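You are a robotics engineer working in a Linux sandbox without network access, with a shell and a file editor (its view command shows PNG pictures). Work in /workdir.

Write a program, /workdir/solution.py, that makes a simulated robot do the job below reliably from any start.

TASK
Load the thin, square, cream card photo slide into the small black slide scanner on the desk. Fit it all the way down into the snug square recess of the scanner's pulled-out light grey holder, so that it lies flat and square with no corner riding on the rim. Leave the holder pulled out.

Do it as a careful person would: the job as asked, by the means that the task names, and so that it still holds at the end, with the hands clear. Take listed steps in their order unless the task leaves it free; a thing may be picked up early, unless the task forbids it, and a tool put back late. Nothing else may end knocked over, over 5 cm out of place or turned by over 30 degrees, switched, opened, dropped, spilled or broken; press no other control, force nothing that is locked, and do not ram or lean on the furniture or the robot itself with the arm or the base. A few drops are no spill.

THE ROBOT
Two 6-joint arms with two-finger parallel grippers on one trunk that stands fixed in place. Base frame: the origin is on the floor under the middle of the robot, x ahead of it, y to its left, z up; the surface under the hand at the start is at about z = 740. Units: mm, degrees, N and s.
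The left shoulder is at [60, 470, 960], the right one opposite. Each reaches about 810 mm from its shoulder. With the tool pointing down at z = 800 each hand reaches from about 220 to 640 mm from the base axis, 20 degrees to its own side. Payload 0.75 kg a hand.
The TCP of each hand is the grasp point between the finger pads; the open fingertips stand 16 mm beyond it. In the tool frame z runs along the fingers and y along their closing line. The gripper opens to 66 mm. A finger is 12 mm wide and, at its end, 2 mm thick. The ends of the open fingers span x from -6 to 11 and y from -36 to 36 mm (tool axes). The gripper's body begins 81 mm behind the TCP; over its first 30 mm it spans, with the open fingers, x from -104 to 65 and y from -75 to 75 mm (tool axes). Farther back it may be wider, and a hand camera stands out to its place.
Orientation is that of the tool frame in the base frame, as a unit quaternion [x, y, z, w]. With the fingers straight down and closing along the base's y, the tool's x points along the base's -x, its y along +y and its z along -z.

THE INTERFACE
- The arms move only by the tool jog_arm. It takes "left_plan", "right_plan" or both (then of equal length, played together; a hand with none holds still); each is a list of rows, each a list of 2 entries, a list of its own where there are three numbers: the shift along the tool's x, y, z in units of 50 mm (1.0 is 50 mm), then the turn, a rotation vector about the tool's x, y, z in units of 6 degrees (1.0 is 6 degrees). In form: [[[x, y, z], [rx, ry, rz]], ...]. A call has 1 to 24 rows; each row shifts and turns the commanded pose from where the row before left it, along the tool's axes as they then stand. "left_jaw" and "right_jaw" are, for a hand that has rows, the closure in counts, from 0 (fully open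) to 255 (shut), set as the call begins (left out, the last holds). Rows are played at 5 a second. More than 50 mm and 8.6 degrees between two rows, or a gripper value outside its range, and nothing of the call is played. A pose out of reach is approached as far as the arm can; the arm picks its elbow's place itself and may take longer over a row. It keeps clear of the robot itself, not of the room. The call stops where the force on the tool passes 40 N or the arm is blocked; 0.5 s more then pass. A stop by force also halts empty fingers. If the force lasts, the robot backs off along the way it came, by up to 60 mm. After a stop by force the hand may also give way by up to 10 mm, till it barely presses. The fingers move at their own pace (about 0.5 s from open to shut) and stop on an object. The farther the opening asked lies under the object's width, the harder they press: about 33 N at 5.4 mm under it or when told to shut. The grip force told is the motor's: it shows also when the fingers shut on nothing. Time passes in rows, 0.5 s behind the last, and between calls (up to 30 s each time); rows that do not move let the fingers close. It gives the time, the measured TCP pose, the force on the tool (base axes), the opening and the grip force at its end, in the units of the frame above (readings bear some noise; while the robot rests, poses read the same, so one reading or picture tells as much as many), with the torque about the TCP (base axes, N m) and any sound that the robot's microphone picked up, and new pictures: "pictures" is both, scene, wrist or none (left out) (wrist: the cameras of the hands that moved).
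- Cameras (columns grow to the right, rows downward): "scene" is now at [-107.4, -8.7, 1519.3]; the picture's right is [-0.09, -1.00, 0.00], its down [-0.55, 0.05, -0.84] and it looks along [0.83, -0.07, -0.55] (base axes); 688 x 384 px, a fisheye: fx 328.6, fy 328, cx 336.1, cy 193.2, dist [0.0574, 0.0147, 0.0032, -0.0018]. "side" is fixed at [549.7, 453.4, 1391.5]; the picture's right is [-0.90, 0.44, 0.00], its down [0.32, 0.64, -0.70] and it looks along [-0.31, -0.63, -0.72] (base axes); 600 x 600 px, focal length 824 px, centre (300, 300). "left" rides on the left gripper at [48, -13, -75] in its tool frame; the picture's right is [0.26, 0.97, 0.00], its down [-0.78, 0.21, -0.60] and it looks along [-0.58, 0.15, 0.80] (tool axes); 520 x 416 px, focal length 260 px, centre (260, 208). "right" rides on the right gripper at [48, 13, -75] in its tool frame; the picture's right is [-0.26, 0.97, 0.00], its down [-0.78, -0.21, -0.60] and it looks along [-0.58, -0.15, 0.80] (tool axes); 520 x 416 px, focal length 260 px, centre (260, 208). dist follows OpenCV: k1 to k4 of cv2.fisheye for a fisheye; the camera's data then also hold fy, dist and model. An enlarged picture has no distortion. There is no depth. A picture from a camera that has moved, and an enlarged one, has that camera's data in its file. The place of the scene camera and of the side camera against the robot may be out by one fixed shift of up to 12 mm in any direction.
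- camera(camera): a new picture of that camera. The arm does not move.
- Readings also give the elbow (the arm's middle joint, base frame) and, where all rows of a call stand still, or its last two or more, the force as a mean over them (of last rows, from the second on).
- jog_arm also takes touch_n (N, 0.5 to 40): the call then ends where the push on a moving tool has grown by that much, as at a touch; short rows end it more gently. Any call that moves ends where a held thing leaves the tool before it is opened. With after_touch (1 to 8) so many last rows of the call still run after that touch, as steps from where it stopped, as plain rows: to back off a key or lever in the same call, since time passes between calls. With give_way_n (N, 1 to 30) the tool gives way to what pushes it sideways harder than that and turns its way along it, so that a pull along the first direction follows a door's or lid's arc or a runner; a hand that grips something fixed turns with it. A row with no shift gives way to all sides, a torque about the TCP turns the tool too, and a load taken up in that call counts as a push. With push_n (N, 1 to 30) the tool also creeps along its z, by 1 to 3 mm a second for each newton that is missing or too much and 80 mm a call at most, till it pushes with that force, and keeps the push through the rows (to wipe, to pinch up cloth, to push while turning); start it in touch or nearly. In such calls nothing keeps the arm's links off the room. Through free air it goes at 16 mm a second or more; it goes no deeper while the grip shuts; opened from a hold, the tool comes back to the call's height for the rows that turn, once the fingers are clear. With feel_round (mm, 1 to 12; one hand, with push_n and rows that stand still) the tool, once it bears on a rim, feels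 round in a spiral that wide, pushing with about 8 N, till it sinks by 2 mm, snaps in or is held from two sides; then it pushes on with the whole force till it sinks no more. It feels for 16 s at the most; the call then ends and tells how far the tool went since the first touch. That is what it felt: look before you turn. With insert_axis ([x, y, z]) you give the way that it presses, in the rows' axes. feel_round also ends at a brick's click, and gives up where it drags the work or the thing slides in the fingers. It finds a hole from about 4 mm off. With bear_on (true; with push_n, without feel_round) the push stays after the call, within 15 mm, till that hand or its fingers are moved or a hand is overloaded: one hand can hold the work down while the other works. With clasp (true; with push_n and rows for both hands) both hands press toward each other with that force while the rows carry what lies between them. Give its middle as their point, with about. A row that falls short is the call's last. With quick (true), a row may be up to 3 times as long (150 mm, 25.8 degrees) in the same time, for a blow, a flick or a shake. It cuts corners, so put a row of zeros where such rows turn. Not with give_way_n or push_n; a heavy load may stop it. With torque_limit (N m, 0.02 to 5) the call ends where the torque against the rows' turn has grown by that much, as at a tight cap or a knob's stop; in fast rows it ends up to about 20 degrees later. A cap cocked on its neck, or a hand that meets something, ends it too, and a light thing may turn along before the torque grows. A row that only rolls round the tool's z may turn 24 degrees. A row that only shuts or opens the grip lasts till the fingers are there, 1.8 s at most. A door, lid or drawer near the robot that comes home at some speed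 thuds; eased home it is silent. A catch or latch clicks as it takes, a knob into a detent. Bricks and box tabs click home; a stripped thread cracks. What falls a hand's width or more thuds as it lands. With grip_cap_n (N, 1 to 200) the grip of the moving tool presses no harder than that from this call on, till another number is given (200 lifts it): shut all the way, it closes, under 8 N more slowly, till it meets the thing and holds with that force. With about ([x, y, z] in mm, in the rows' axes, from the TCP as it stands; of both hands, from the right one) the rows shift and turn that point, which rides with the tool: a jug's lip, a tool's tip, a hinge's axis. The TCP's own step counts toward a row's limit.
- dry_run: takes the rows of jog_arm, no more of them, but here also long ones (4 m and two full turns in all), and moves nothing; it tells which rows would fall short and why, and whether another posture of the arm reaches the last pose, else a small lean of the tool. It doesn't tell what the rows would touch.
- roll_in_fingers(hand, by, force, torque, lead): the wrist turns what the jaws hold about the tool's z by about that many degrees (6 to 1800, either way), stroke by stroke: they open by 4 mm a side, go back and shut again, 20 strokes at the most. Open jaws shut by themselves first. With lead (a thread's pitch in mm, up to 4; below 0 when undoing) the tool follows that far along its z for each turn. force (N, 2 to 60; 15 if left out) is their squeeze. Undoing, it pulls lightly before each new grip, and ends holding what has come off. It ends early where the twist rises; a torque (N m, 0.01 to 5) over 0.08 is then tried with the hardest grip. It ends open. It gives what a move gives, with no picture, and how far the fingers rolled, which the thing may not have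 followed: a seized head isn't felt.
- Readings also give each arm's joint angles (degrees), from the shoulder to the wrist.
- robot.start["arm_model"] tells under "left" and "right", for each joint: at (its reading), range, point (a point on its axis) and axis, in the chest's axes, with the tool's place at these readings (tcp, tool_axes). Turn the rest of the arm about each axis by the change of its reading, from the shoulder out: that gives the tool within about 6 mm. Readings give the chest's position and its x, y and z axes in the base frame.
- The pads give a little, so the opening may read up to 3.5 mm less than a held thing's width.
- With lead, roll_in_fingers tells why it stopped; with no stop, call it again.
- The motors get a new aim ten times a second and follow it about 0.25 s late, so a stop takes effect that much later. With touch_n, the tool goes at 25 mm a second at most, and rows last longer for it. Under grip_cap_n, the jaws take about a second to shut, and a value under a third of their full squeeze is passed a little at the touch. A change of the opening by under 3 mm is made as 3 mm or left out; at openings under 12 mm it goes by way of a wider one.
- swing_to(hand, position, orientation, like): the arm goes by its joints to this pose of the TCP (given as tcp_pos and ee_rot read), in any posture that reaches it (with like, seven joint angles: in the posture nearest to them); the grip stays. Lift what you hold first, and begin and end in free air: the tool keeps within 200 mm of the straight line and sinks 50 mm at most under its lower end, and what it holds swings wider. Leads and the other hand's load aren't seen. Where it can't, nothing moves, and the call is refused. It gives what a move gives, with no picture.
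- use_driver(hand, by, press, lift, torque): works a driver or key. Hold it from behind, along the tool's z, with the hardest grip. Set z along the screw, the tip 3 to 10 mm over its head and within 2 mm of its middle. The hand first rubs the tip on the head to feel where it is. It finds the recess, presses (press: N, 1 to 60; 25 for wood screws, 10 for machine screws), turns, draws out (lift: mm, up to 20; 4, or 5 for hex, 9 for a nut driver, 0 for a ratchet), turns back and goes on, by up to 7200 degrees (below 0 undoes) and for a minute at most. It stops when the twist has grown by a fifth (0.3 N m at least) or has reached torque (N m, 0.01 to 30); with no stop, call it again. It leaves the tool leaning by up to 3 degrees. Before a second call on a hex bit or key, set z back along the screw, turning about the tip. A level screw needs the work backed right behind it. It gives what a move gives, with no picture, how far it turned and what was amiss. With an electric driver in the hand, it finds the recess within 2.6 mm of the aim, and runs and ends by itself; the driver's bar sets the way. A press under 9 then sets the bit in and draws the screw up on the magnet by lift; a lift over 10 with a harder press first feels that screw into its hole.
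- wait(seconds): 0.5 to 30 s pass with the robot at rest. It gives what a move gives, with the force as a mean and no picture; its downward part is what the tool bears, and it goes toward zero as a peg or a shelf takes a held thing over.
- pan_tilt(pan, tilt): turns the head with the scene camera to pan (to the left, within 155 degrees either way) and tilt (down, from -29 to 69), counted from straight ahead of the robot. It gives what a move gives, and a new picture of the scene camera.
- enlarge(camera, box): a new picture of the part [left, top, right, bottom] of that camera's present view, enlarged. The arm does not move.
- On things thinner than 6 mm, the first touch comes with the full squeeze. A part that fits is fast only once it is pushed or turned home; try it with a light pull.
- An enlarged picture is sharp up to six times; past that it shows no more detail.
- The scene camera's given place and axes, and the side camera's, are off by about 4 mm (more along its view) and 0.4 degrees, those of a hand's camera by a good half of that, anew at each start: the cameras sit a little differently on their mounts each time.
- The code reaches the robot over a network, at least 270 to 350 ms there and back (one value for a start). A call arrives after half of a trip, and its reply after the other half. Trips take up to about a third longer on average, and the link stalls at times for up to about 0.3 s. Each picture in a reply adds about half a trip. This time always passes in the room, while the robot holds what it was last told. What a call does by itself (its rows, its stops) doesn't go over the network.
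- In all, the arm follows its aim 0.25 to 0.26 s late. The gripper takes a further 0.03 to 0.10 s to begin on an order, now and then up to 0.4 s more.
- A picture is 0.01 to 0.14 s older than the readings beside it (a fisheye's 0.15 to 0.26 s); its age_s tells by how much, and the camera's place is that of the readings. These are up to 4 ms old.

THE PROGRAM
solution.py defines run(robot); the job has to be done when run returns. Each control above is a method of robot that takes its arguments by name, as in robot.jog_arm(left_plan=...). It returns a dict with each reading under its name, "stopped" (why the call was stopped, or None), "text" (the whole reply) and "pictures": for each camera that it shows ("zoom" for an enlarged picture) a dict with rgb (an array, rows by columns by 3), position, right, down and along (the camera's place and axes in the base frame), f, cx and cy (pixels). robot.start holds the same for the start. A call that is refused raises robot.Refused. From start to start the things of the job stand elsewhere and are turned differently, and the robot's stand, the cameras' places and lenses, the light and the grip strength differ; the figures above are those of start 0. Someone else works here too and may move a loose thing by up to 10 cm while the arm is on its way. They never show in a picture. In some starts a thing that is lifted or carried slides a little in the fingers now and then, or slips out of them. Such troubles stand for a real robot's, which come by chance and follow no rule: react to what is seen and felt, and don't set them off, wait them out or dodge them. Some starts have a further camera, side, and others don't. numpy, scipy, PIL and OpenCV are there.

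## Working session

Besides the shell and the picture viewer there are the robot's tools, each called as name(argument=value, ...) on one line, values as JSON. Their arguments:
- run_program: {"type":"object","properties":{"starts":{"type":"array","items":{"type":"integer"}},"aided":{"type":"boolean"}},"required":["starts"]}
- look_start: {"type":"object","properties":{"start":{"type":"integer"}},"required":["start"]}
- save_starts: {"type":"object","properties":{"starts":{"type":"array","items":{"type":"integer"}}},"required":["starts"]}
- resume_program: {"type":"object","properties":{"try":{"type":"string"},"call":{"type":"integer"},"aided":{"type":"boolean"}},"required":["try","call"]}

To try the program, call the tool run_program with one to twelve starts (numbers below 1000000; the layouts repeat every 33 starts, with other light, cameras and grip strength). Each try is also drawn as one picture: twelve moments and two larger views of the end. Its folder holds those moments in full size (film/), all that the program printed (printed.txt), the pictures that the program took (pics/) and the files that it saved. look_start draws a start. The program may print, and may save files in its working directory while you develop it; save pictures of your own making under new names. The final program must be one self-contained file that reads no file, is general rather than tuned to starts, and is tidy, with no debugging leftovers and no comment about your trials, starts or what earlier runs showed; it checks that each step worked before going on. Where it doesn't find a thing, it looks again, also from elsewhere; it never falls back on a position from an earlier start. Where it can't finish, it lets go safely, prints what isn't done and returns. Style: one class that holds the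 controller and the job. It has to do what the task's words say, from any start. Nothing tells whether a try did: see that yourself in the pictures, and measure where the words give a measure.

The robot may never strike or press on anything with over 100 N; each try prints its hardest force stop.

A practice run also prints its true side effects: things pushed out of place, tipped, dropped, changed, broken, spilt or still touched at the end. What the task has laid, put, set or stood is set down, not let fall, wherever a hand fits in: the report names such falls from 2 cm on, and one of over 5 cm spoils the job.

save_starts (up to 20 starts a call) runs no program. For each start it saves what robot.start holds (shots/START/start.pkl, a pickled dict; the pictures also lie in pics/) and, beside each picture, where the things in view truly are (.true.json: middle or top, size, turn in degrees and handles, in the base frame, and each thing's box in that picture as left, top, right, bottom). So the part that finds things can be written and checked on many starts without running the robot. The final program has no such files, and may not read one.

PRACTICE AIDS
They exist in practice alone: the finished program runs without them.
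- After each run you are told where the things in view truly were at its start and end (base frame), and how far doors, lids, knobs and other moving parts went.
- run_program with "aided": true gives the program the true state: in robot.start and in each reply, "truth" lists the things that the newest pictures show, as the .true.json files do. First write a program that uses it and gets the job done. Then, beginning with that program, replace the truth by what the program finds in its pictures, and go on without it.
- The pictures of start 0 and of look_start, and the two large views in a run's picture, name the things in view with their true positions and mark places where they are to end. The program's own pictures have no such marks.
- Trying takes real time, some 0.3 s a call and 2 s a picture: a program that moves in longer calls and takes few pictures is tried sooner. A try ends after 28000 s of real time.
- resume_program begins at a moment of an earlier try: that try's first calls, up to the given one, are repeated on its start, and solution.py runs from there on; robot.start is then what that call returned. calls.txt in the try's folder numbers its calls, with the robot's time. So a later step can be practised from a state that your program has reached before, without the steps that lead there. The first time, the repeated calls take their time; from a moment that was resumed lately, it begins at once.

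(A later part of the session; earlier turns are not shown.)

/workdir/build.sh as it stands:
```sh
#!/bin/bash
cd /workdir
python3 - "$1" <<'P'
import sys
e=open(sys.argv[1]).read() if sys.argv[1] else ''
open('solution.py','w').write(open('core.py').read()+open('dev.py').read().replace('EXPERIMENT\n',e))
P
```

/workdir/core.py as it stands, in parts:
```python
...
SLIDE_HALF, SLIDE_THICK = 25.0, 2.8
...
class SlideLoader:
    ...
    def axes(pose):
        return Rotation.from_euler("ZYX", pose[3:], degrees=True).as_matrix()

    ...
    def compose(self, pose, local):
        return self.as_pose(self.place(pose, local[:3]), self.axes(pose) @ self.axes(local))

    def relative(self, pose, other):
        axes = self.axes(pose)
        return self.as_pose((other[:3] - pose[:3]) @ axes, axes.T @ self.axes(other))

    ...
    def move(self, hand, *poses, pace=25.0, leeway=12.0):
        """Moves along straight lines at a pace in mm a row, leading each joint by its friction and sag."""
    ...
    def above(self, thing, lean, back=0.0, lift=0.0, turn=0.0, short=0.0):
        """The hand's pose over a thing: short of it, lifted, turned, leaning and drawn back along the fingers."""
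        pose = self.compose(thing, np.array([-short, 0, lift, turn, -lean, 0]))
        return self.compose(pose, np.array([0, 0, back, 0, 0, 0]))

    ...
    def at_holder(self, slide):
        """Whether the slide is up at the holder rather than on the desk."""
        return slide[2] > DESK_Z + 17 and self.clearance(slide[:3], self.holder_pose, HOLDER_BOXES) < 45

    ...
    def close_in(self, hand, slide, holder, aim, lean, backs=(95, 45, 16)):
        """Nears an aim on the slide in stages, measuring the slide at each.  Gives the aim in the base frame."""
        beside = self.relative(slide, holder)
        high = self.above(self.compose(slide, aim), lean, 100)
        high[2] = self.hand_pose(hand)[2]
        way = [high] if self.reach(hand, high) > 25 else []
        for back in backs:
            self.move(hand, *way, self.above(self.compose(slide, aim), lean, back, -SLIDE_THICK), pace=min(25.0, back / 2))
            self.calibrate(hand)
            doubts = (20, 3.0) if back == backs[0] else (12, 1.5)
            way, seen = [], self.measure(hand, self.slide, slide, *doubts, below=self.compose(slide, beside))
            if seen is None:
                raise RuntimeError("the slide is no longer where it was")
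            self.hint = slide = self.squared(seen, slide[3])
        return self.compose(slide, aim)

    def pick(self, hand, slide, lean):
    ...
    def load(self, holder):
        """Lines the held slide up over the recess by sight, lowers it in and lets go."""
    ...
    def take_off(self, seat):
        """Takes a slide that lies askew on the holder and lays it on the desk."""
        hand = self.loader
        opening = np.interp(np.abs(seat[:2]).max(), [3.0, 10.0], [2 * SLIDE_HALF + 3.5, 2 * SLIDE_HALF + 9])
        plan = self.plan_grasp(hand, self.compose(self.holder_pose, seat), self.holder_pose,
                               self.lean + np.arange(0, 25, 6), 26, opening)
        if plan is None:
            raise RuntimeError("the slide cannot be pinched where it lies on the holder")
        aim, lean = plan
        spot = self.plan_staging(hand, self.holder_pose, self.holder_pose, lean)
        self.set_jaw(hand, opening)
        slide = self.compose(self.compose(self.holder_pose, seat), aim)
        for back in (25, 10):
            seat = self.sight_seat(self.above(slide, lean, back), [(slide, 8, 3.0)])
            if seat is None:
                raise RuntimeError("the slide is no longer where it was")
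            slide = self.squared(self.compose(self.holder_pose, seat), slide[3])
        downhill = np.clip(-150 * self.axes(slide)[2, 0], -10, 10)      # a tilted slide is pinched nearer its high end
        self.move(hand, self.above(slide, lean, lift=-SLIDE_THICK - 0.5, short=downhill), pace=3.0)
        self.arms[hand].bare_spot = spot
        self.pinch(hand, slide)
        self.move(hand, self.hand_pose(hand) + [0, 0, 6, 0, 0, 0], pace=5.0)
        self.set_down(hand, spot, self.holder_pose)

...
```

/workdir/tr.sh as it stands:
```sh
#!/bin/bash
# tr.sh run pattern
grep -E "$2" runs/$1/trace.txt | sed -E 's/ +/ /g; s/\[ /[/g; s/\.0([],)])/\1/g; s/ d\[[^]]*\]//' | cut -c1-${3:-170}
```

```bash
cd /workdir && ./tr.sh 026_start5 'locate slide|DRAG|TROUBLE' 150 | head -30; cat showlog.py | head -40
```

```text
 80.0 [6] locate slide None
 141.2 [26] locate slide None
 150.0 [28] locate slide [468. 65.7 749.1 96.5 -2.1 2.1] seen 0.48 sup 0.87 0.74 hand [136.7 12.9 139.9 -177. -35.3 1.3] skew [0.8 -2.6]
 150.0 DRAG left [16.1 16.2 0. -136.6 0. 0. ] 41 [-10.4 59.1 0. 0. 0. 0. ]
 156.3 [29] locate slide None
 156.3 TROUBLE RuntimeError('the slide is no longer where it was') ['step', 'fetch', 'drag', 'drag', 'close_in'] ([458, 61, 741], -89, 0, [740, 743])
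 167.8 [31] locate slide None
 236.5 [50] locate slide None
 244.6 [52] locate slide [474.4 58.9 753.1 96.9 -1.2 -0.1] seen 0.46 sup 0.97 0.88 hand [141.6 11.4 138. -176.3 -34.6 -1.2] skew [-0.4 -2.6]
 244.6 TROUBLE RuntimeError('the fingers cannot get at the slide') ['step', 'fetch'] ([458, 61, 741], -89, 0, [740, 743])
 254.8 [54] locate slide None
 267.5 [56] locate slide None
 329.3 [75] locate slide None
 337.2 [77] locate slide [474.1 56.5 757.1 96.4 -0.8 0.3] seen 0.47 sup 0.97 0.88 hand [143.2 13.2 135.3 -175.7 -33.8 -0.7] skew [-1.1 -3. ]
 344.3 [78] locate slide None
 344.3 [78] locate slide None
 344.3 [78] locate slide None
 353.1 [80] locate slide None
 365.7 [82] locate slide None
 427.9 [101] locate slide None
 436.4 [103] locate slide [468.2 65.1 748.7 96.8 -2.4 2. ] seen 0.49 sup 0.88 0.74 hand [137.9 11.9 139.1 -177.5 -35.6 1.3] skew [0.5 -2.6]
 436.4 DRAG left [16.1 16.3 0. -136.9 0. 0. ] 34 [-10.4 59.1 0. 0. 0. 0. ]
 443.9 [104] locate slide None
 443.9 TROUBLE RuntimeError('the slide is no longer where it was') ['step', 'fetch', 'drag', 'drag', 'close_in'] ([458, 61, 741], -89, 0, [740, 743])
 455.8 [106] locate slide None
 470.7 [108] locate slide None
 536.4 [128] locate slide None
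 544.3 [130] locate slide [474.4 58.8 754.3 96.8 -0.8 -0.1] seen 0.46 sup 1.00 1.00 hand [141.5 11.6 137.7 -175.8 -33.8 -1.2] skew [-0.3 -2.5]
 544.3 TROUBLE RuntimeError('the fingers cannot get at the slide') ['step', 'fetch'] ([458, 61, 741], -89, 0, [740, 743])
 554.8 [132] locate slide None
import pickle,sys,numpy as np,cv2
from PIL import Image,ImageDraw
L=[e for e in pickle.load(open(sys.argv[1]+'/log.pkl','rb')) if e['kind']=='view']
idx=[int(a) for a in sys.argv[2].split(',')] if len(sys.argv)>2 and sys.argv[2]!='all' else range(len(L))
cols=int(sys.argv[3]) if len(sys.argv)>3 else 3; sc=float(sys.argv[4]) if len(sys.argv)>4 else 1
w,h=int(520*sc),int(416*sc)
W=Image.new('RGB',(w*cols,h*((len(idx)+cols-1)//cols)))
for k,i in enumerate(idx):
    e=L[i]; v=e['view']; im=v.rgb.copy()
    cs,_=cv2.findContours(v.hidden,cv2.RETR_LIST,cv2.CHAIN_APPROX_SIMPLE); cv2.drawContours(im,cs,-1,(0,0,255),1)
    for u,good in e.get('fits',[]):
        for p,g in zip(u,good): cv2.circle(im,(int(round(p[0])),int(round(p[1]))),1,(0,255,0) if g else (255,0,0),-1)
    im=Image.fromarray(im).resize((w,h),Image.LANCZOS); ImageDraw.Draw(im).text((3,3),f"{i} {e['tag']}",fill=(255,255,0))
    W.paste(im,((k%cols)*w,(k//cols)*h))
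W.save('pics/a.png'); print(len(L),[e['tag'] for e in L])
```

```bash
cd /workdir && python3 showlog.py runs/026_start5 5,6,25,26,27,28,29,30,31 3 0.9 >/dev/null && echo done
```

```text
done
```

View /workdir/pics/a.png

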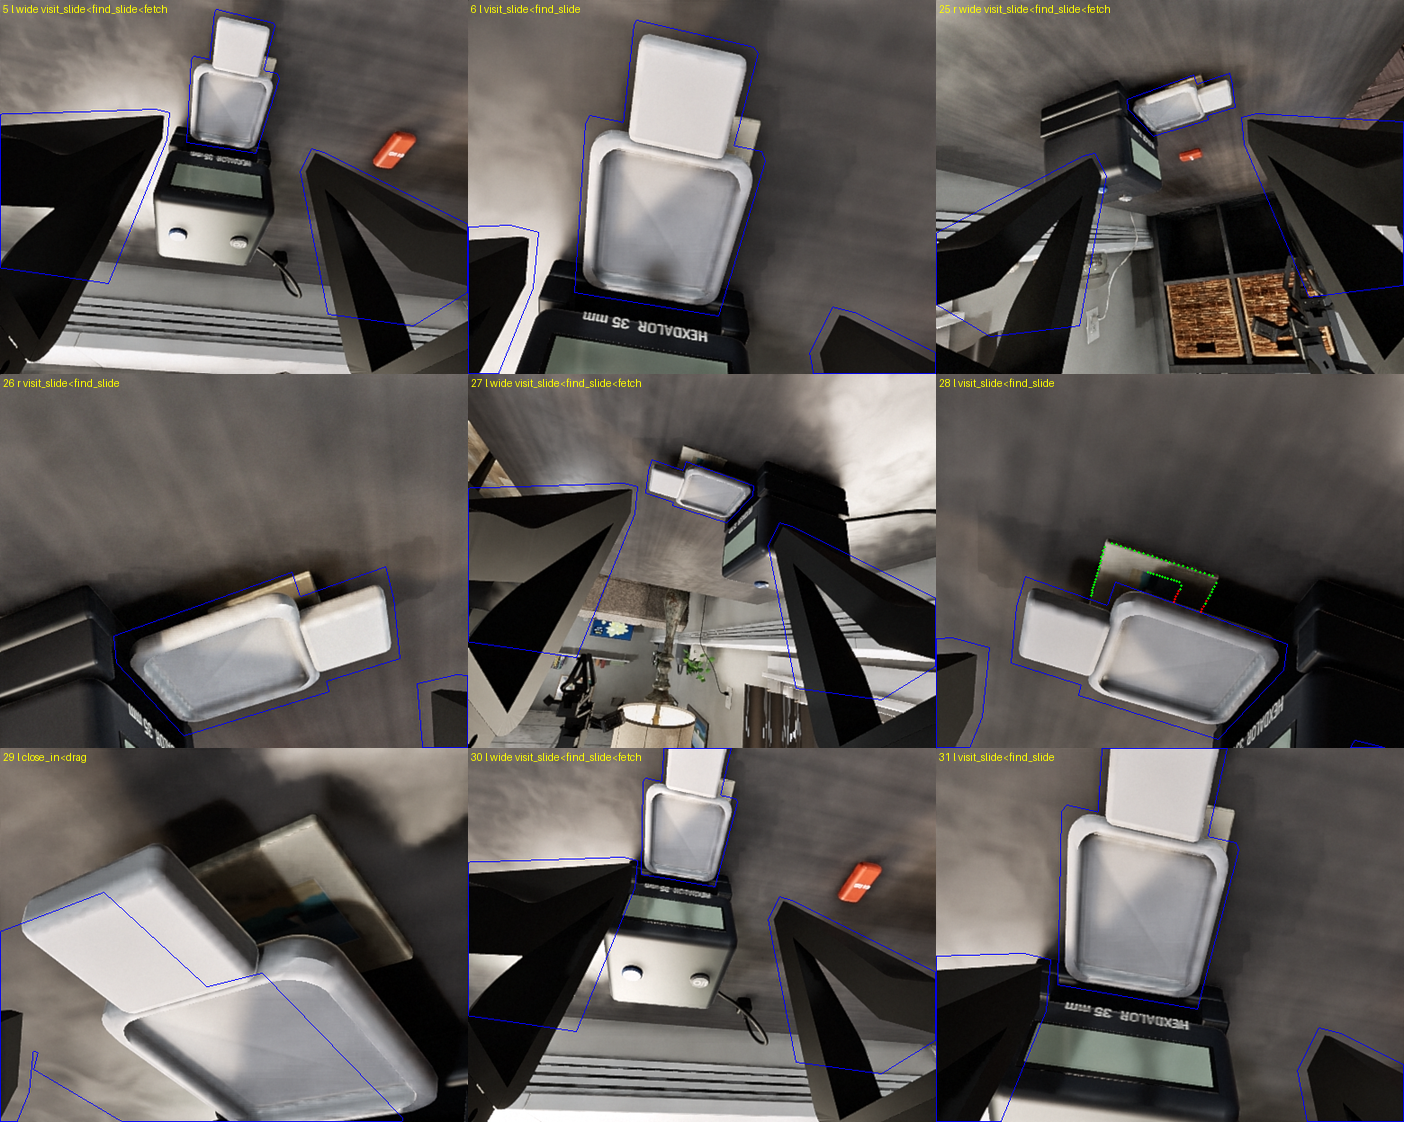

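```bash
cd /workdir && python3 - <<'E'
s=open('core.py').read()
def rep(a,b,n=1):
    global s
    assert s.count(a)==n,(a,s.count(a))
    s=s.replace(a,b)
rep('''        self.hint = slide
        if self.at_holder(slide):
''','''        self.hint = self.compose(self.holder_pose, self.relative(holder, slide))
        if self.at_holder(self.hint):
''')
rep('''        downhill = np.clip(-150 * self.axes(slide)[2, 0], -10, 10)      # a tilted slide is pinched nearer its high end
        self.move(hand, self.above(slide, lean, lift=-SLIDE_THICK - 0.5, short=downhill), pace=3.0)
''','''        short = np.clip(-150 * self.axes(slide)[2, 0], -10, 10)      # a tilted slide is pinched nearer its high end
        self.move(hand, self.above(slide, lean, lift=-SLIDE_THICK - 0.5, short=short), pace=3.0)
''')
open('core.py','w').write(s)
E
./build.sh exp_resume.py; python3 - <<'E'
import json,glob,numpy as np
for s in range(33):
    T={t['name']:t for f in glob.glob(f'/workdir/shots/{s}/pics/*.true.json') for t in json.load(open(f))['things']}
    try:
        a=np.array(T['beach slide']['centre'][:2]); w=np.array(T['slide scanner holder well']['top'][:2]); print(s,a,w,int(np.linalg.norm(a-w)),end=' | ')
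    except KeyError as e: print(s,'?',end=' | ')
E
```

```text
0 [ 343. -118.] [480. 100.] 257 | 1 [461. -54.] [480. 100.] 155 | 2 [ 233. -129.] [380. 100.] 272 | 3 [ 323. -167.] [480. 100.] 309 | 4 [ 340. -150.] [430.  50.] 219 | 5 [413.  -6.] [480.  50.] 87 | 6 [ 392. -122.] [480.  50.] 193 | 7 [ 460. -125.] [430. 100.] 226 | 8 [286. -56.] [430. 100.] 212 | 9 [ 238. -220.] [430.  50.] 331 | 10 [327. -97.] [430. 100.] 222 | 11 [280.  22.] [430. 100.] 169 | 12 [264. -21.] [430.  50.] 180 | 13 [473. -81.] [480. 100.] 181 | 14 [402. -23.] [430.  50.] 78 | 15 [ 358. -208.] [430.  50.] 267 | 16 [355. -39.] [430.  50.] 116 | 17 [256.  57.] [269. 339.] 282 | 18 [ 287. -208.] [430.  50.] 294 | 19 [ 455. -200.] [430.  50.] 251 | 20 [ 291. -119.] [430. 100.] 259 | 21 [443. -92.] [430.  50.] 142 | 22 [ 435. -272.] [430.  50.] 322 | 23 [ 509. -175.] [430.  50.] 238 | 24 [430. -36.] [480.  50.] 99 | 25 [ 558. -131.] [480.  50.] 197 | 26 [416. -76.] [430.  50.] 126 | 27 [229.  51.] [269. 339.] 290 | 28 [ 304. -133.] [430.  50.] 222 | 29 [384. -10.] [530.  50.] 157 | 30 [ 392. -176.] [430.  50.] 229 | 31 [ 583. -224.] [430.  50.] 313 | 32 [ 401. -162.] [430.  50.] 213 | 
```

resume_program(try="025_start5", call=25, aided=true)

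```text
start 5: the program ran to its end; ended at 1646 s after 941 calls; force stops 0; side effects: none; picture: runs/027_start5/film.png
truly, at the start (base frame, mm): beach slide middle [413.0, -6.0, 741.0], turned -97.0 degrees; slide scanner holder well top [480.0, 50.0, 762.0], turned -90.0 degrees; slide scanner scan button middle [570.0, 20.0, 851.0], slid to -0.0 (shut 0.0, open 3.0); slide scanner power button middle [570.0, 80.0, 851.0], slid to -0.0 (shut 0.0, open 3.0); slide scanner holder middle [462.0, 50.0, 764.0], slid to 85.0 (shut 0.0, open 85.0); slide scanner middle [575.0, 50.0, 795.0], turned -90.0 degrees; wireless memory key middle [500.0, 250.0, 747.0], turned -90.0 degrees
truly, at the end (base frame, mm): beach slide middle [458.0, 61.0, 741.0], turned -89.0 degrees; slide scanner holder well top [480.0, 50.0, 762.0], turned -90.0 degrees; wireless memory key middle [500.0, 250.0, 747.0], turned -90.0 degrees; slide scanner power button middle [570.0, 80.0, 851.0], slid to -0.0 (shut 0.0, open 3.0); slide scanner holder middle [462.0, 50.0, 764.0], slid to 85.0 (shut 0.0, open 85.0); slide scanner scan button middle [570.0, 20.0, 851.0], slid to -0.0 (shut 0.0, open 3.0); slide scanner middle [575.0, 50.0, 795.0], turned -90.0 degrees
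truly, parts that move: slide scanner scan button slides from 0 (shut) to 3 (open) mm: -0 at the start, -0 to -0 on the way, -0 at the end; slide scanner power button slides from 0 (shut) to 3 (open) mm: -0 at the start, -0 to -0 on the way, -0 at the end; slide scanner holder slides from 0 (shut) to 85 (open) mm: 85 at the start, 85 to 85 on the way, 85 at the end
Trouble: the slide is no longer where it was
Trouble: the fingers cannot get at the slide
Trouble: the slide is no longer where it was
Trouble: the slide is no longer where it was
Trouble: the slide is no longer where it was
Trouble: the fingers cannot get at the slide
Trouble: the slide is no longer where it was
Trouble: the slide is no longer where it was
Trouble: the fingers cannot get at the slide
Trouble: the slide is no longer where it was
Trouble: the slide is no longer where it was
Trouble: the slide is no longer where it was
Trouble: the slide is no longer where it was
Trouble: the slide is no longer where it was
Trouble: the slide is no longer where it was
Trouble: the slide is no longer where it was
Not done: the slide is not seated in the pulled-out holder.
```

```bash
cd /workdir && ./tr.sh 027_start5 'locate slide|DRAG|TROUBLE|swing l \[[34]..\.[0-9]|spot holder' 170 | sed -n '8,40p;70,90p'
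```

```text
 152.1 swing l [451.9 192. 900. -80. -34. 0. ] 
 152.1 [25] spot holder left ['0.76 [492.6 49.2 768.4 5.9]']
 152.1 [26] locate slide [468.5 65. 748.6 96.9 -2. 1.8] seen 0.48 sup 0.90 0.79 hand [137.6 11.2 141.2 -177.6 -35.2 1.2] skew [0.9 -2.3]
 152.1 DRAG left [16.1 16.3 0. -136.9 0. 0. ] 41 [-10.4 59.1 0. 0. 0. 0. ]
 159.8 [27] locate slide None
 159.8 TROUBLE RuntimeError('the slide is no longer where it was') ['step', 'fetch', 'drag', 'drag', 'close_in'] ([458, 61, 741], -89, 0, [740, 743])
 171.2 swing l [347.4 164.3 900. -40. -41. 0. ] 
 171.2 [28] spot holder left ['0.63 [504.5 53.8 759.7 5.1]', '0.60 [505.2 60.6 758.3 14.1]', '0.41 [471.5 62.1 757. -177.5]']
 171.2 [29] locate slide None
 243.1 [47] spot holder right ['0.72 [486.8 52. 770.6 -3.5]', '0.64 [487.3 54.9 769.7 -2.1]', '0.46 [451.1 49.5 768.5 171.3]']
 243.1 [48] locate slide None
 253.3 swing l [451.9 192. 900. -80. -34. 0. ] 
 253.3 [49] spot holder left ['0.58 [501.7 42.1 765.8 14.4]', '0.58 [498.4 43. 773.2 6.8]']
 253.3 [50] locate slide [473.5 60.1 753.2 96.5 -1. 0.5] seen 0.46 sup 0.99 0.94 hand [140.2 13.5 137.9 -176.2 -34.3 -0.4] skew [-0.1 -2.8]
 253.3 TROUBLE RuntimeError('the fingers cannot get at the slide') ['step', 'fetch'] ([458, 61, 741], -89, 0, [740, 743])
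 267.4 swing l [432.1 69.6 900. 0. -8. 0. ] 
 267.4 [51] spot holder left ['0.78 [482.3 48.8 762.4 4.1]']
 267.4 [52] locate slide None
 304.8 swing l [471.8 272.6 900. 0. -10. 0. ] 
 304.8 [60] spot holder left []
 344.3 [71] spot holder right ['0.73 [486.9 51.9 770.8 -3.2]', '0.65 [487.2 54.4 770.2 -2. ]']
 344.3 [72] locate slide None
 352.5 swing l [451.9 192. 900. -80. -34. 0. ] 
 352.5 [73] spot holder left ['0.53 [503.6 37.6 767.6 15.3]', '0.46 [507. 26.6 766.6 6.4]']
 352.5 [74] locate slide [475.1 56.9 755.4 96.6 -0.8 0. ] seen 0.47 sup 0.97 0.88 hand [143.2 13.2 136.6 -175.8 -34.2 -1. ] skew [-0.8 -3. ]
 359.1 [75] locate slide None
 359.1 TROUBLE RuntimeError('the slide is no longer where it was') ['step', 'fetch', 'close_in'] ([458, 61, 741], -89, 0, [740, 743])
 370.1 swing l [432.2 70. 900. 0. -8. 0. ] 
 370.1 [76] spot holder left ['0.76 [482.7 46.8 763.3 3.9]']
 370.1 [77] locate slide None
 404.4 swing l [479.7 344.9 900. -76.3 -26. 0. ] 
 404.4 [85] spot holder left ['0.37 [519.7 -0.6 767.4 37.3]']
 445.3 [96] spot holder right ['0.71 [486.8 51.6 770.8 -3.5]', '0.62 [487.3 54.9 769.8 -1.7]', '0.39 [451.3 49.1 768.5 169.6]']
 721.5 [168] locate slide None
 729.4 swing l [451.9 192. 900. -80. -34. 0. ] 
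 729.4 [169] spot holder left ['0.59 [500.2 40.4 774.3 5. ]', '0.55 [504.6 39.3 766.5 15.6]']
 729.4 [170] locate slide [475.4 59. 755.2 96.6 -1. -0.1] seen 0.49 sup 0.90 0.79 hand [141.7 12.9 136.6 -176.2 -34. -1.1] skew [-0.5 -2.9]
 736.0 [171] locate slide None
 736.0 TROUBLE RuntimeError('the slide is no longer where it was') ['step', 'fetch', 'close_in'] ([458, 61, 741], -89, 0, [740, 743])
 745.6 swing l [347.2 164.4 900. -40. -41. -0. ] 
 745.6 [172] spot holder left ['0.59 [510.5 51.4 760.9 11.7]', '0.43 [512.9 42.4 759.9 4. ]']
 745.6 [173] locate slide None
 777.0 swing l [465.6 263.3 900. 11.8 -12. 0. ] 
 777.0 [181] spot holder left []
 814.7 [192] spot holder right ['0.72 [486.9 52.2 770.6 -3.1]', '0.64 [487. 55.9 769.2 -2. ]', '0.45 [451.2 47.8 770. 174.5]']
 814.7 [193] locate slide None
 823.0 swing l [451.9 192. 900. -80. -34. 0. ] 
 823.0 [194] spot holder left ['0.56 [504.6 34.1 767.5 15.8]', '0.47 [499.8 14.4 763.3 3.3]']
 823.0 [195] locate slide [475.4 55.7 757.2 96.6 -0.3 -0.2] seen 0.47 sup 0.97 0.88 hand [143.4 12.3 136.1 -175.8 -33.4 -1.4] skew [-0.9 -2.7]
 829.9 [196] locate slide None
 829.9 TROUBLE RuntimeError('the slide is no longer where it was') ['step', 'fetch', 'close_in'] ([458, 61, 741], -89, 0, [740, 743])
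 841.2 swing l [432.8 69.5 900. 0. -8. 0. ] 
 841.2 [197] spot holder left ['0.76 [482.3 46.3 762.5 4. ]']
 841.2 [198] locate slide None
```

```bash
cd /workdir && ./build.sh
```

```text
(no output)
```

run_program(starts=[99,100,101,102,103,105,106,107,108,109,110,111], aided=true)

```text
start 99: the program ran to its end; ended at 102 s after 61 calls; force stops 0; side effects: none; picture: runs/028_start99/film.png
truly, at the start (base frame, mm): beach slide middle [343.0, -118.0, 741.0], turned 150.0 degrees; slide scanner holder well top [480.0, 100.0, 762.0], turned -90.0 degrees; slide scanner power button middle [570.0, 130.0, 851.0], slid to -0.0 (shut 0.0, open 3.0); slide scanner holder middle [462.0, 100.0, 764.0], slid to 85.0 (shut 0.0, open 85.0); slide scanner scan button middle [570.0, 70.0, 851.0], slid to -0.0 (shut 0.0, open 3.0); wireless memory key middle [430.0, 218.0, 747.0], turned -90.0 degrees; slide scanner middle [575.0, 100.0, 795.0], turned -90.0 degrees
truly, at the end (base frame, mm): beach slide middle [480.0, 100.0, 765.0], turned 180.0 degrees; slide scanner holder well top [480.0, 100.0, 762.0], turned -90.0 degrees; wireless memory key middle [430.0, 218.0, 747.0], turned -90.0 degrees; slide scanner power button middle [570.0, 130.0, 851.0], slid to -0.0 (shut 0.0, open 3.0); slide scanner holder middle [462.0, 100.0, 764.0], slid to 85.0 (shut 0.0, open 85.0); slide scanner scan button middle [570.0, 70.0, 851.0], slid to -0.0 (shut 0.0, open 3.0); slide scanner middle [575.0, 100.0, 795.0], turned -90.0 degrees
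truly, parts that move: slide scanner power button slides from 0 (shut) to 3 (open) mm: -0 at the start, -0 to -0 on the way, -0 at the end; slide scanner holder slides from 0 (shut) to 85 (open) mm: 85 at the start, 84.6 to 85 on the way, 85 at the end; slide scanner scan button slides from 0 (shut) to 3 (open) mm: -0 at the start, -0 to -0 on the way, -0 at the end
The slide lies in the recess.

start 100: the program ran to its end; ended at 96 s after 57 calls; force stops 0; side effects: none; picture: runs/028_start100/film.png
truly, at the start (base frame, mm): beach slide middle [461.0, -54.0, 741.0], turned 169.0 degrees; slide scanner holder well top [480.0, 100.0, 762.0], turned -90.0 degrees; slide scanner holder middle [462.0, 100.0, 764.0], slid to 85.0 (shut 0.0, open 85.0); slide scanner power button middle [570.0, 130.0, 851.0], slid to -0.0 (shut 0.0, open 3.0); slide scanner scan button middle [570.0, 70.0, 851.0], slid to -0.0 (shut 0.0, open 3.0); wireless memory key middle [354.0, 300.0, 747.0], turned -90.0 degrees; slide scanner middle [575.0, 100.0, 795.0], turned -90.0 degrees; slide scanner cord middle [711.0, 191.0, 784.0]
truly, at the end (base frame, mm): beach slide middle [480.0, 102.0, 765.0], turned 180.0 degrees; slide scanner holder well top [480.0, 101.0, 762.0], turned -91.0 degrees; wireless memory key middle [354.0, 300.0, 747.0], turned -90.0 degrees; slide scanner power button middle [570.0, 130.0, 851.0], slid to -0.0 (shut 0.0, open 3.0); slide scanner holder middle [461.0, 101.0, 764.0], slid to 85.0 (shut 0.0, open 85.0); slide scanner scan button middle [569.0, 70.0, 851.0], slid to -0.0 (shut 0.0, open 3.0); slide scanner middle [575.0, 100.0, 795.0], turned -91.0 degrees
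truly, parts that move: slide scanner holder slides from 0 (shut) to 85 (open) mm: 85 at the start, 84.7 to 85 on the way, 85 at the end; slide scanner power button slides from 0 (shut) to 3 (open) mm: -0 at the start, -0 to -0 on the way, -0 at the end; slide scanner scan button slides from 0 (shut) to 3 (open) mm: -0 at the start, -0 to -0 on the way, -0 at the end
Trouble: stopped in row 11 (right hand): the held thing left the tool; the commanded pose is now the measured one
The slide lies in the recess.

start 101: the program ran to its end; ended at 103 s after 60 calls; force stops 0; side effects: none; picture: runs/028_start101/film.png
truly, at the start (base frame, mm): beach slide middle [233.0, -129.0, 741.0], turned -126.0 degrees; slide scanner holder well top [380.0, 100.0, 762.0], turned -90.0 degrees; slide scanner power button middle [470.0, 130.0, 851.0], slid to -0.0 (shut 0.0, open 3.0); slide scanner scan button middle [470.0, 70.0, 851.0], slid to -0.0 (shut 0.0, open 3.0); slide scanner holder middle [362.0, 100.0, 764.0], slid to 85.0 (shut 0.0, open 85.0); slide scanner middle [475.0, 100.0, 795.0], turned -90.0 degrees; wireless memory key middle [330.0, 198.0, 747.0], turned -90.0 degrees; slide scanner cord middle [611.0, 192.0, 784.0]; slide scanner plug middle [670.0, 250.0, 753.0], turned -90.0 degrees
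truly, at the end (base frame, mm): beach slide middle [379.0, 104.0, 765.0], turned -90.0 degrees; slide scanner holder well top [379.0, 103.0, 762.0], turned -91.0 degrees; wireless memory key middle [330.0, 198.0, 747.0], turned -90.0 degrees; slide scanner power button middle [470.0, 131.0, 851.0], slid to -0.0 (shut 0.0, open 3.0); slide scanner scan button middle [469.0, 71.0, 851.0], slid to -0.0 (shut 0.0, open 3.0); slide scanner holder middle [361.0, 103.0, 764.0], slid to 85.0 (shut 0.0, open 85.0); slide scanner middle [474.0, 101.0, 795.0], turned -91.0 degrees; slide scanner cord middle [610.0, 191.0, 784.0]; slide scanner plug middle [670.0, 250.0, 753.0], turned -90.0 degrees
truly, parts that move: slide scanner power button slides from 0 (shut) to 3 (open) mm: -0 at the start, -0 to -0 on the way, -0 at the end; slide scanner scan button slides from 0 (shut) to 3 (open) mm: -0 at the start, -0 to -0 on the way, -0 at the end; slide scanner holder slides from 0 (shut) to 85 (open) mm: 85 at the start, 84.5 to 85 on the way, 85 at the end
The slide lies in the recess.

start 102: the program ran to its end; ended at 117 s after 69 calls; force stops 0; side effects: none; picture: runs/028_start102/film.png
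truly, at the start (base frame, mm): beach slide middle [323.0, -167.0, 741.0], turned -166.0 degrees; slide scanner holder well top [480.0, 100.0, 762.0], turned -90.0 degrees; slide scanner holder middle [462.0, 100.0, 764.0], slid to 85.0 (shut 0.0, open 85.0); slide scanner power button middle [570.0, 130.0, 851.0], slid to -0.0 (shut 0.0, open 3.0); slide scanner scan button middle [570.0, 70.0, 851.0], slid to -0.0 (shut 0.0, open 3.0); slide scanner middle [575.0, 100.0, 795.0], turned -90.0 degrees; wireless memory key middle [253.0, 300.0, 747.0], turned -90.0 degrees
truly, at the end (base frame, mm): beach slide middle [480.0, 99.0, 765.0], turned -179.0 degrees; slide scanner holder well top [480.0, 99.0, 762.0], turned -90.0 degrees; wireless memory key middle [253.0, 300.0, 747.0], turned -90.0 degrees; slide scanner power button middle [570.0, 130.0, 851.0], slid to -0.0 (shut 0.0, open 3.0); slide scanner holder middle [462.0, 99.0, 764.0], slid to 85.0 (shut 0.0, open 85.0); slide scanner scan button middle [570.0, 70.0, 851.0], slid to -0.0 (shut 0.0, open 3.0); slide scanner middle [575.0, 100.0, 795.0], turned -90.0 degrees
truly, parts that move: slide scanner holder slides from 0 (shut) to 85 (open) mm: 85 at the start, 84.3 to 85 on the way, 85 at the end; slide scanner power button slides from 0 (shut) to 3 (open) mm: -0 at the start, -0 to -0 on the way, -0 at the end; slide scanner scan button slides from 0 (shut) to 3 (open) mm: -0 at the start, -0 to -0 on the way, -0 at the end
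Trouble: the slide is no longer where it was
The slide lies in the recess.

start 103: the program ran to its end; ended at 101 s after 60 calls; force stops 0; side effects: none; picture: runs/028_start103/film.png
truly, at the start (base frame, mm): beach slide middle [340.0, -150.0, 741.0], turned -167.0 degrees; slide scanner holder well top [430.0, 50.0, 762.0], turned -90.0 degrees; slide scanner power button middle [520.0, 80.0, 851.0], slid to -0.0 (shut 0.0, open 3.0); slide scanner scan button middle [520.0, 20.0, 851.0], slid to -0.0 (shut 0.0, open 3.0); slide scanner holder middle [412.0, 50.0, 764.0], slid to 85.0 (shut 0.0, open 85.0); slide scanner middle [525.0, 50.0, 795.0], turned -90.0 degrees; wireless memory key middle [223.0, 250.0, 747.0], turned -90.0 degrees; slide scanner cord middle [661.0, 141.0, 784.0]
truly, at the end (base frame, mm): beach slide middle [430.0, 52.0, 765.0], turned 179.0 degrees; slide scanner holder well top [430.0, 52.0, 762.0], turned -91.0 degrees; wireless memory key middle [223.0, 250.0, 747.0], turned -90.0 degrees; slide scanner power button middle [520.0, 81.0, 851.0], slid to -0.0 (shut 0.0, open 3.0); slide scanner holder middle [412.0, 52.0, 764.0], slid to 85.0 (shut 0.0, open 85.0); slide scanner scan button middle [519.0, 21.0, 851.0], slid to -0.0 (shut 0.0, open 3.0); slide scanner middle [525.0, 50.0, 795.0], turned -91.0 degrees; slide scanner cord middle [660.0, 141.0, 784.0]
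truly, parts that move: slide scanner power button slides from 0 (shut) to 3 (open) mm: -0 at the start, -0 to -0 on the way, -0 at the end; slide scanner scan button slides from 0 (shut) to 3 (open) mm: -0 at the start, -0 to -0 on the way, -0 at the end; slide scanner holder slides from 0 (shut) to 85 (open) mm: 85 at the start, 85 to 85 on the way, 85 at the end
The slide lies in the recess.

start 105: the program ran to its end; ended at 172 s after 99 calls; force stops 0; side effects: none; picture: runs/028_start105/film.png
truly, at the start (base frame, mm): beach slide middle [392.0, -122.0, 741.0], turned -40.0 degrees; slide scanner holder well top [480.0, 50.0, 762.0], turned -90.0 degrees; slide scanner power button middle [570.0, 80.0, 851.0], slid to -0.0 (shut 0.0, open 3.0); wireless memory key middle [430.0, 159.0, 747.0], turned -90.0 degrees; slide scanner holder middle [462.0, 50.0, 764.0], slid to 85.0 (shut 0.0, open 85.0); slide scanner scan button middle [570.0, 20.0, 851.0], slid to -0.0 (shut 0.0, open 3.0); slide scanner middle [575.0, 50.0, 795.0], turned -90.0 degrees; slide scanner cord middle [711.0, 141.0, 784.0]; slide scanner plug middle [770.0, 200.0, 753.0], turned -90.0 degrees
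truly, at the end (base frame, mm): beach slide middle [479.0, 51.0, 765.0], turned 0.0 degrees; slide scanner holder well top [479.0, 51.0, 762.0], turned -91.0 degrees; wireless memory key middle [430.0, 159.0, 747.0], turned -90.0 degrees; slide scanner power button middle [570.0, 80.0, 851.0], slid to -0.0 (shut 0.0, open 3.0); slide scanner holder middle [461.0, 51.0, 764.0], slid to 85.0 (shut 0.0, open 85.0); slide scanner scan button middle [569.0, 20.0, 851.0], slid to -0.0 (shut 0.0, open 3.0); slide scanner middle [574.0, 50.0, 795.0], turned -91.0 degrees
truly, parts that move: slide scanner power button slides from 0 (shut) to 3 (open) mm: -0 at the start, -0 to -0 on the way, -0 at the end; slide scanner holder slides from 0 (shut) to 85 (open) mm: 85 at the start, 84.7 to 85 on the way, 85 at the end; slide scanner scan button slides from 0 (shut) to 3 (open) mm: -0 at the start, -0 to -0 on the way, -0 at the end
Trouble: stopped in row 13 (left hand): the held thing left the tool; the commanded pose is now the measured one
The slide lies in the recess.

start 106: the program ran to its end; ended at 115 s after 71 calls; force stops 0; side effects: none; picture: runs/028_start106/film.png
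truly, at the start (base frame, mm): beach slide middle [460.0, -125.0, 741.0], turned 37.0 degrees; slide scanner holder well top [430.0, 100.0, 762.0], turned -90.0 degrees; slide scanner power button middle [520.0, 130.0, 851.0], slid to -0.0 (shut 0.0, open 3.0); slide scanner scan button middle [520.0, 70.0, 851.0], slid to -0.0 (shut 0.0, open 3.0); slide scanner holder middle [412.0, 100.0, 764.0], slid to 85.0 (shut 0.0, open 85.0); slide scanner middle [525.0, 100.0, 795.0], turned -90.0 degrees; wireless memory key middle [470.0, 300.0, 747.0], turned -90.0 degrees; slide scanner cord middle [661.0, 191.0, 784.0]
truly, at the end (base frame, mm): beach slide middle [430.0, 101.0, 765.0], turned 0.0 degrees; slide scanner holder well top [430.0, 101.0, 762.0], turned -90.0 degrees; wireless memory key middle [470.0, 300.0, 747.0], turned -90.0 degrees; slide scanner power button middle [520.0, 130.0, 851.0], slid to -0.0 (shut 0.0, open 3.0); slide scanner holder middle [412.0, 101.0, 764.0], slid to 85.0 (shut 0.0, open 85.0); slide scanner scan button middle [520.0, 70.0, 851.0], slid to -0.0 (shut 0.0, open 3.0); slide scanner middle [525.0, 100.0, 795.0], turned -90.0 degrees; slide scanner cord middle [661.0, 191.0, 784.0]
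truly, parts that move: slide scanner power button slides from 0 (shut) to 3 (open) mm: -0 at the start, -0 to -0 on the way, -0 at the end; slide scanner scan button slides from 0 (shut) to 3 (open) mm: -0 at the start, -0 to -0 on the way, -0 at the end; slide scanner holder slides from 0 (shut) to 85 (open) mm: 85 at the start, 84.8 to 85 on the way, 85 at the end
Trouble: the slide is no longer where it was
The slide lies in the recess.

start 107: the program ran to its end; ended at 60 s after 36 calls; force stops 0; side effects: none; picture: runs/028_start107/film.png
truly, at the start (base frame, mm): beach slide middle [286.0, -56.0, 741.0], turned -45.0 degrees; slide scanner holder well top [430.0, 100.0, 762.0], turned -90.0 degrees; slide scanner power button middle [520.0, 130.0, 851.0], slid to -0.0 (shut 0.0, open 3.0); slide scanner scan button middle [520.0, 70.0, 851.0], slid to -0.0 (shut 0.0, open 3.0); wireless memory key middle [318.0, 300.0, 747.0], turned -90.0 degrees; slide scanner holder middle [412.0, 100.0, 764.0], slid to 85.0 (shut 0.0, open 85.0); slide scanner middle [525.0, 100.0, 795.0], turned -90.0 degrees; slide scanner cord middle [661.0, 192.0, 784.0]
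truly, at the end (base frame, mm): beach slide middle [431.0, 102.0, 765.0], turned -1.0 degrees; slide scanner holder well top [430.0, 101.0, 762.0], turned -91.0 degrees; wireless memory key middle [318.0, 300.0, 747.0], turned -90.0 degrees; slide scanner power button middle [520.0, 130.0, 851.0], slid to -0.0 (shut 0.0, open 3.0); slide scanner holder middle [412.0, 101.0, 764.0], slid to 85.0 (shut 0.0, open 85.0); slide scanner scan button middle [519.0, 70.0, 851.0], slid to -0.0 (shut 0.0, open 3.0); slide scanner middle [525.0, 100.0, 795.0], turned -91.0 degrees; slide scanner cord middle [660.0, 191.0, 784.0]
truly, parts that move: slide scanner power button slides from 0 (shut) to 3 (open) mm: -0 at the start, -0 to -0 on the way, -0 at the end; slide scanner scan button slides from 0 (shut) to 3 (open) mm: -0 at the start, -0 to -0 on the way, -0 at the end; slide scanner holder slides from 0 (shut) to 85 (open) mm: 85 at the start, 85 to 85 on the way, 85 at the end
The slide lies in the recess.

start 108: the program ran to its end; ended at 120 s after 69 calls; force stops 0; side effects: none; picture: runs/028_start108/film.png
truly, at the start (base frame, mm): beach slide middle [238.0, -220.0, 741.0], turned 105.0 degrees; slide scanner holder well top [430.0, 50.0, 762.0], turned -90.0 degrees; slide scanner power button middle [520.0, 80.0, 851.0], slid to -0.0 (shut 0.0, open 3.0); slide scanner scan button middle [520.0, 20.0, 851.0], slid to -0.0 (shut 0.0, open 3.0); slide scanner holder middle [412.0, 50.0, 764.0], slid to 85.0 (shut 0.0, open 85.0); slide scanner middle [525.0, 50.0, 795.0], turned -90.0 degrees; wireless memory key middle [310.0, 250.0, 747.0], turned -90.0 degrees; slide scanner cord middle [661.0, 141.0, 784.0]
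truly, at the end (base frame, mm): beach slide middle [429.0, 52.0, 765.0], turned -180.0 degrees; slide scanner holder well top [430.0, 51.0, 762.0], turned -90.0 degrees; wireless memory key middle [310.0, 250.0, 747.0], turned -90.0 degrees; slide scanner power button middle [520.0, 80.0, 851.0], slid to -0.0 (shut 0.0, open 3.0); slide scanner holder middle [412.0, 51.0, 764.0], slid to 85.0 (shut 0.0, open 85.0); slide scanner scan button middle [520.0, 20.0, 851.0], slid to -0.0 (shut 0.0, open 3.0); slide scanner middle [525.0, 50.0, 795.0], turned -90.0 degrees; slide scanner cord middle [661.0, 141.0, 784.0]
truly, parts that move: slide scanner power button slides from 0 (shut) to 3 (open) mm: -0 at the start, -0 to -0 on the way, -0 at the end; slide scanner scan button slides from 0 (shut) to 3 (open) mm: -0 at the start, -0 to -0 on the way, -0 at the end; slide scanner holder slides from 0 (shut) to 85 (open) mm: 85 at the start, 83.6 to 85 on the way, 85 at the end
Trouble: the slide is no longer where it was
The slide lies in the recess.

start 109: the program ran to its end; ended at 117 s after 69 calls; force stops 0; side effects: none; picture: runs/028_start109/film.png
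truly, at the start (base frame, mm): beach slide middle [327.0, -97.0, 741.0], turned 145.0 degrees; slide scanner holder well top [430.0, 100.0, 762.0], turned -90.0 degrees; slide scanner power button middle [520.0, 130.0, 851.0], slid to -0.0 (shut 0.0, open 3.0); slide scanner scan button middle [520.0, 70.0, 851.0], slid to -0.0 (shut 0.0, open 3.0); slide scanner holder middle [412.0, 100.0, 764.0], slid to 85.0 (shut 0.0, open 85.0); slide scanner middle [525.0, 100.0, 795.0], turned -90.0 degrees; wireless memory key middle [270.0, 300.0, 747.0], turned -90.0 degrees; slide scanner cord middle [661.0, 191.0, 784.0]
truly, at the end (base frame, mm): beach slide middle [431.0, 100.0, 765.0], turned 180.0 degrees; slide scanner holder well top [430.0, 100.0, 762.0], turned -90.0 degrees; wireless memory key middle [270.0, 300.0, 747.0], turned -90.0 degrees; slide scanner power button middle [520.0, 130.0, 851.0], slid to -0.0 (shut 0.0, open 3.0); slide scanner holder middle [412.0, 100.0, 764.0], slid to 85.0 (shut 0.0, open 85.0); slide scanner scan button middle [520.0, 70.0, 851.0], slid to -0.0 (shut 0.0, open 3.0); slide scanner middle [525.0, 100.0, 795.0], turned -90.0 degrees; slide scanner cord middle [661.0, 192.0, 784.0]
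truly, parts that move: slide scanner power button slides from 0 (shut) to 3 (open) mm: -0 at the start, -0 to -0 on the way, -0 at the end; slide scanner scan button slides from 0 (shut) to 3 (open) mm: -0 at the start, -0 to -0 on the way, -0 at the end; slide scanner holder slides from 0 (shut) to 85 (open) mm: 85 at the start, 83.9 to 85 on the way, 85 at the end
Trouble: the slide is no longer where it was
The slide lies in the recess.

start 110: the program ran to its end; ended at 83 s after 47 calls; force stops 0; side effects: none; picture: runs/028_start110/film.png
truly, at the start (base frame, mm): beach slide middle [280.0, 22.0, 741.0], turned -106.0 degrees; slide scanner holder well top [430.0, 100.0, 762.0], turned -90.0 degrees; wireless memory key middle [347.0, 300.0, 747.0], turned -90.0 degrees; slide scanner power button middle [520.0, 130.0, 851.0], slid to -0.0 (shut 0.0, open 3.0); slide scanner holder middle [412.0, 100.0, 764.0], slid to 85.0 (shut 0.0, open 85.0); slide scanner scan button middle [520.0, 70.0, 851.0], slid to -0.0 (shut 0.0, open 3.0); slide scanner middle [525.0, 100.0, 795.0], turned -90.0 degrees; slide scanner cord middle [661.0, 192.0, 784.0]; slide scanner plug middle [720.0, 250.0, 753.0], turned -90.0 degrees
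truly, at the end (base frame, mm): beach slide middle [430.0, 102.0, 765.0], turned 179.0 degrees; slide scanner holder well top [430.0, 101.0, 762.0], turned -91.0 degrees; wireless memory key middle [347.0, 300.0, 747.0], turned -90.0 degrees; slide scanner power button middle [520.0, 130.0, 851.0], slid to -0.0 (shut 0.0, open 3.0); slide scanner holder middle [412.0, 101.0, 764.0], slid to 85.0 (shut 0.0, open 85.0); slide scanner scan button middle [519.0, 70.0, 851.0], slid to -0.0 (shut 0.0, open 3.0); slide scanner middle [525.0, 100.0, 795.0], turned -91.0 degrees; slide scanner cord middle [660.0, 191.0, 784.0]
truly, parts that move: slide scanner power button slides from 0 (shut) to 3 (open) mm: -0 at the start, -0 to -0 on the way, -0 at the end; slide scanner holder slides from 0 (shut) to 85 (open) mm: 85 at the start, 84.8 to 85 on the way, 85 at the end; slide scanner scan button slides from 0 (shut) to 3 (open) mm: -0 at the start, -0 to -0 on the way, -0 at the end
Trouble: the slide is no longer where it was
The slide lies in the recess.

start 111: the program ran to its end; ended at 62 s after 37 calls; force stops 0; side effects: none; picture: runs/028_start111/film.png
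truly, at the start (base frame, mm): beach slide middle [264.0, -21.0, 741.0], turned 119.0 degrees; slide scanner holder well top [430.0, 50.0, 762.0], turned -90.0 degrees; slide scanner scan button middle [520.0, 20.0, 851.0], slid to -0.0 (shut 0.0, open 3.0); slide scanner holder middle [412.0, 50.0, 764.0], slid to 85.0 (shut 0.0, open 85.0); slide scanner middle [525.0, 50.0, 795.0], turned -90.0 degrees; wireless memory key middle [250.0, 250.0, 747.0], turned -90.0 degrees; slide scanner cord middle [661.0, 142.0, 784.0]; slide scanner plug middle [720.0, 200.0, 753.0], turned -90.0 degrees
truly, at the end (base frame, mm): beach slide middle [430.0, 48.0, 765.0], turned 90.0 degrees; slide scanner holder well top [430.0, 49.0, 762.0], turned -89.0 degrees; wireless memory key middle [250.0, 250.0, 747.0], turned -90.0 degrees; slide scanner power button middle [519.0, 80.0, 851.0], slid to -0.0 (shut 0.0, open 3.0); slide scanner holder middle [412.0, 49.0, 764.0], slid to 85.0 (shut 0.0, open 85.0); slide scanner middle [525.0, 50.0, 795.0], turned -89.0 degrees; slide scanner scan button middle [520.0, 20.0, 851.0], slid to -0.0 (shut 0.0, open 3.0); slide scanner cord middle [661.0, 142.0, 784.0]
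truly, parts that move: slide scanner scan button slides from 0 (shut) to 3 (open) mm: -0 at the start, -0 to -0 on the way, -0 at the end; slide scanner holder slides from 0 (shut) to 85 (open) mm: 85 at the start, 84.6 to 85 on the way, 85 at the end; slide scanner power button slides from 0 (shut) to 3 (open) mm: -0 at the start, -0 to -0 on the way, -0 at the end
The slide lies in the recess.
```

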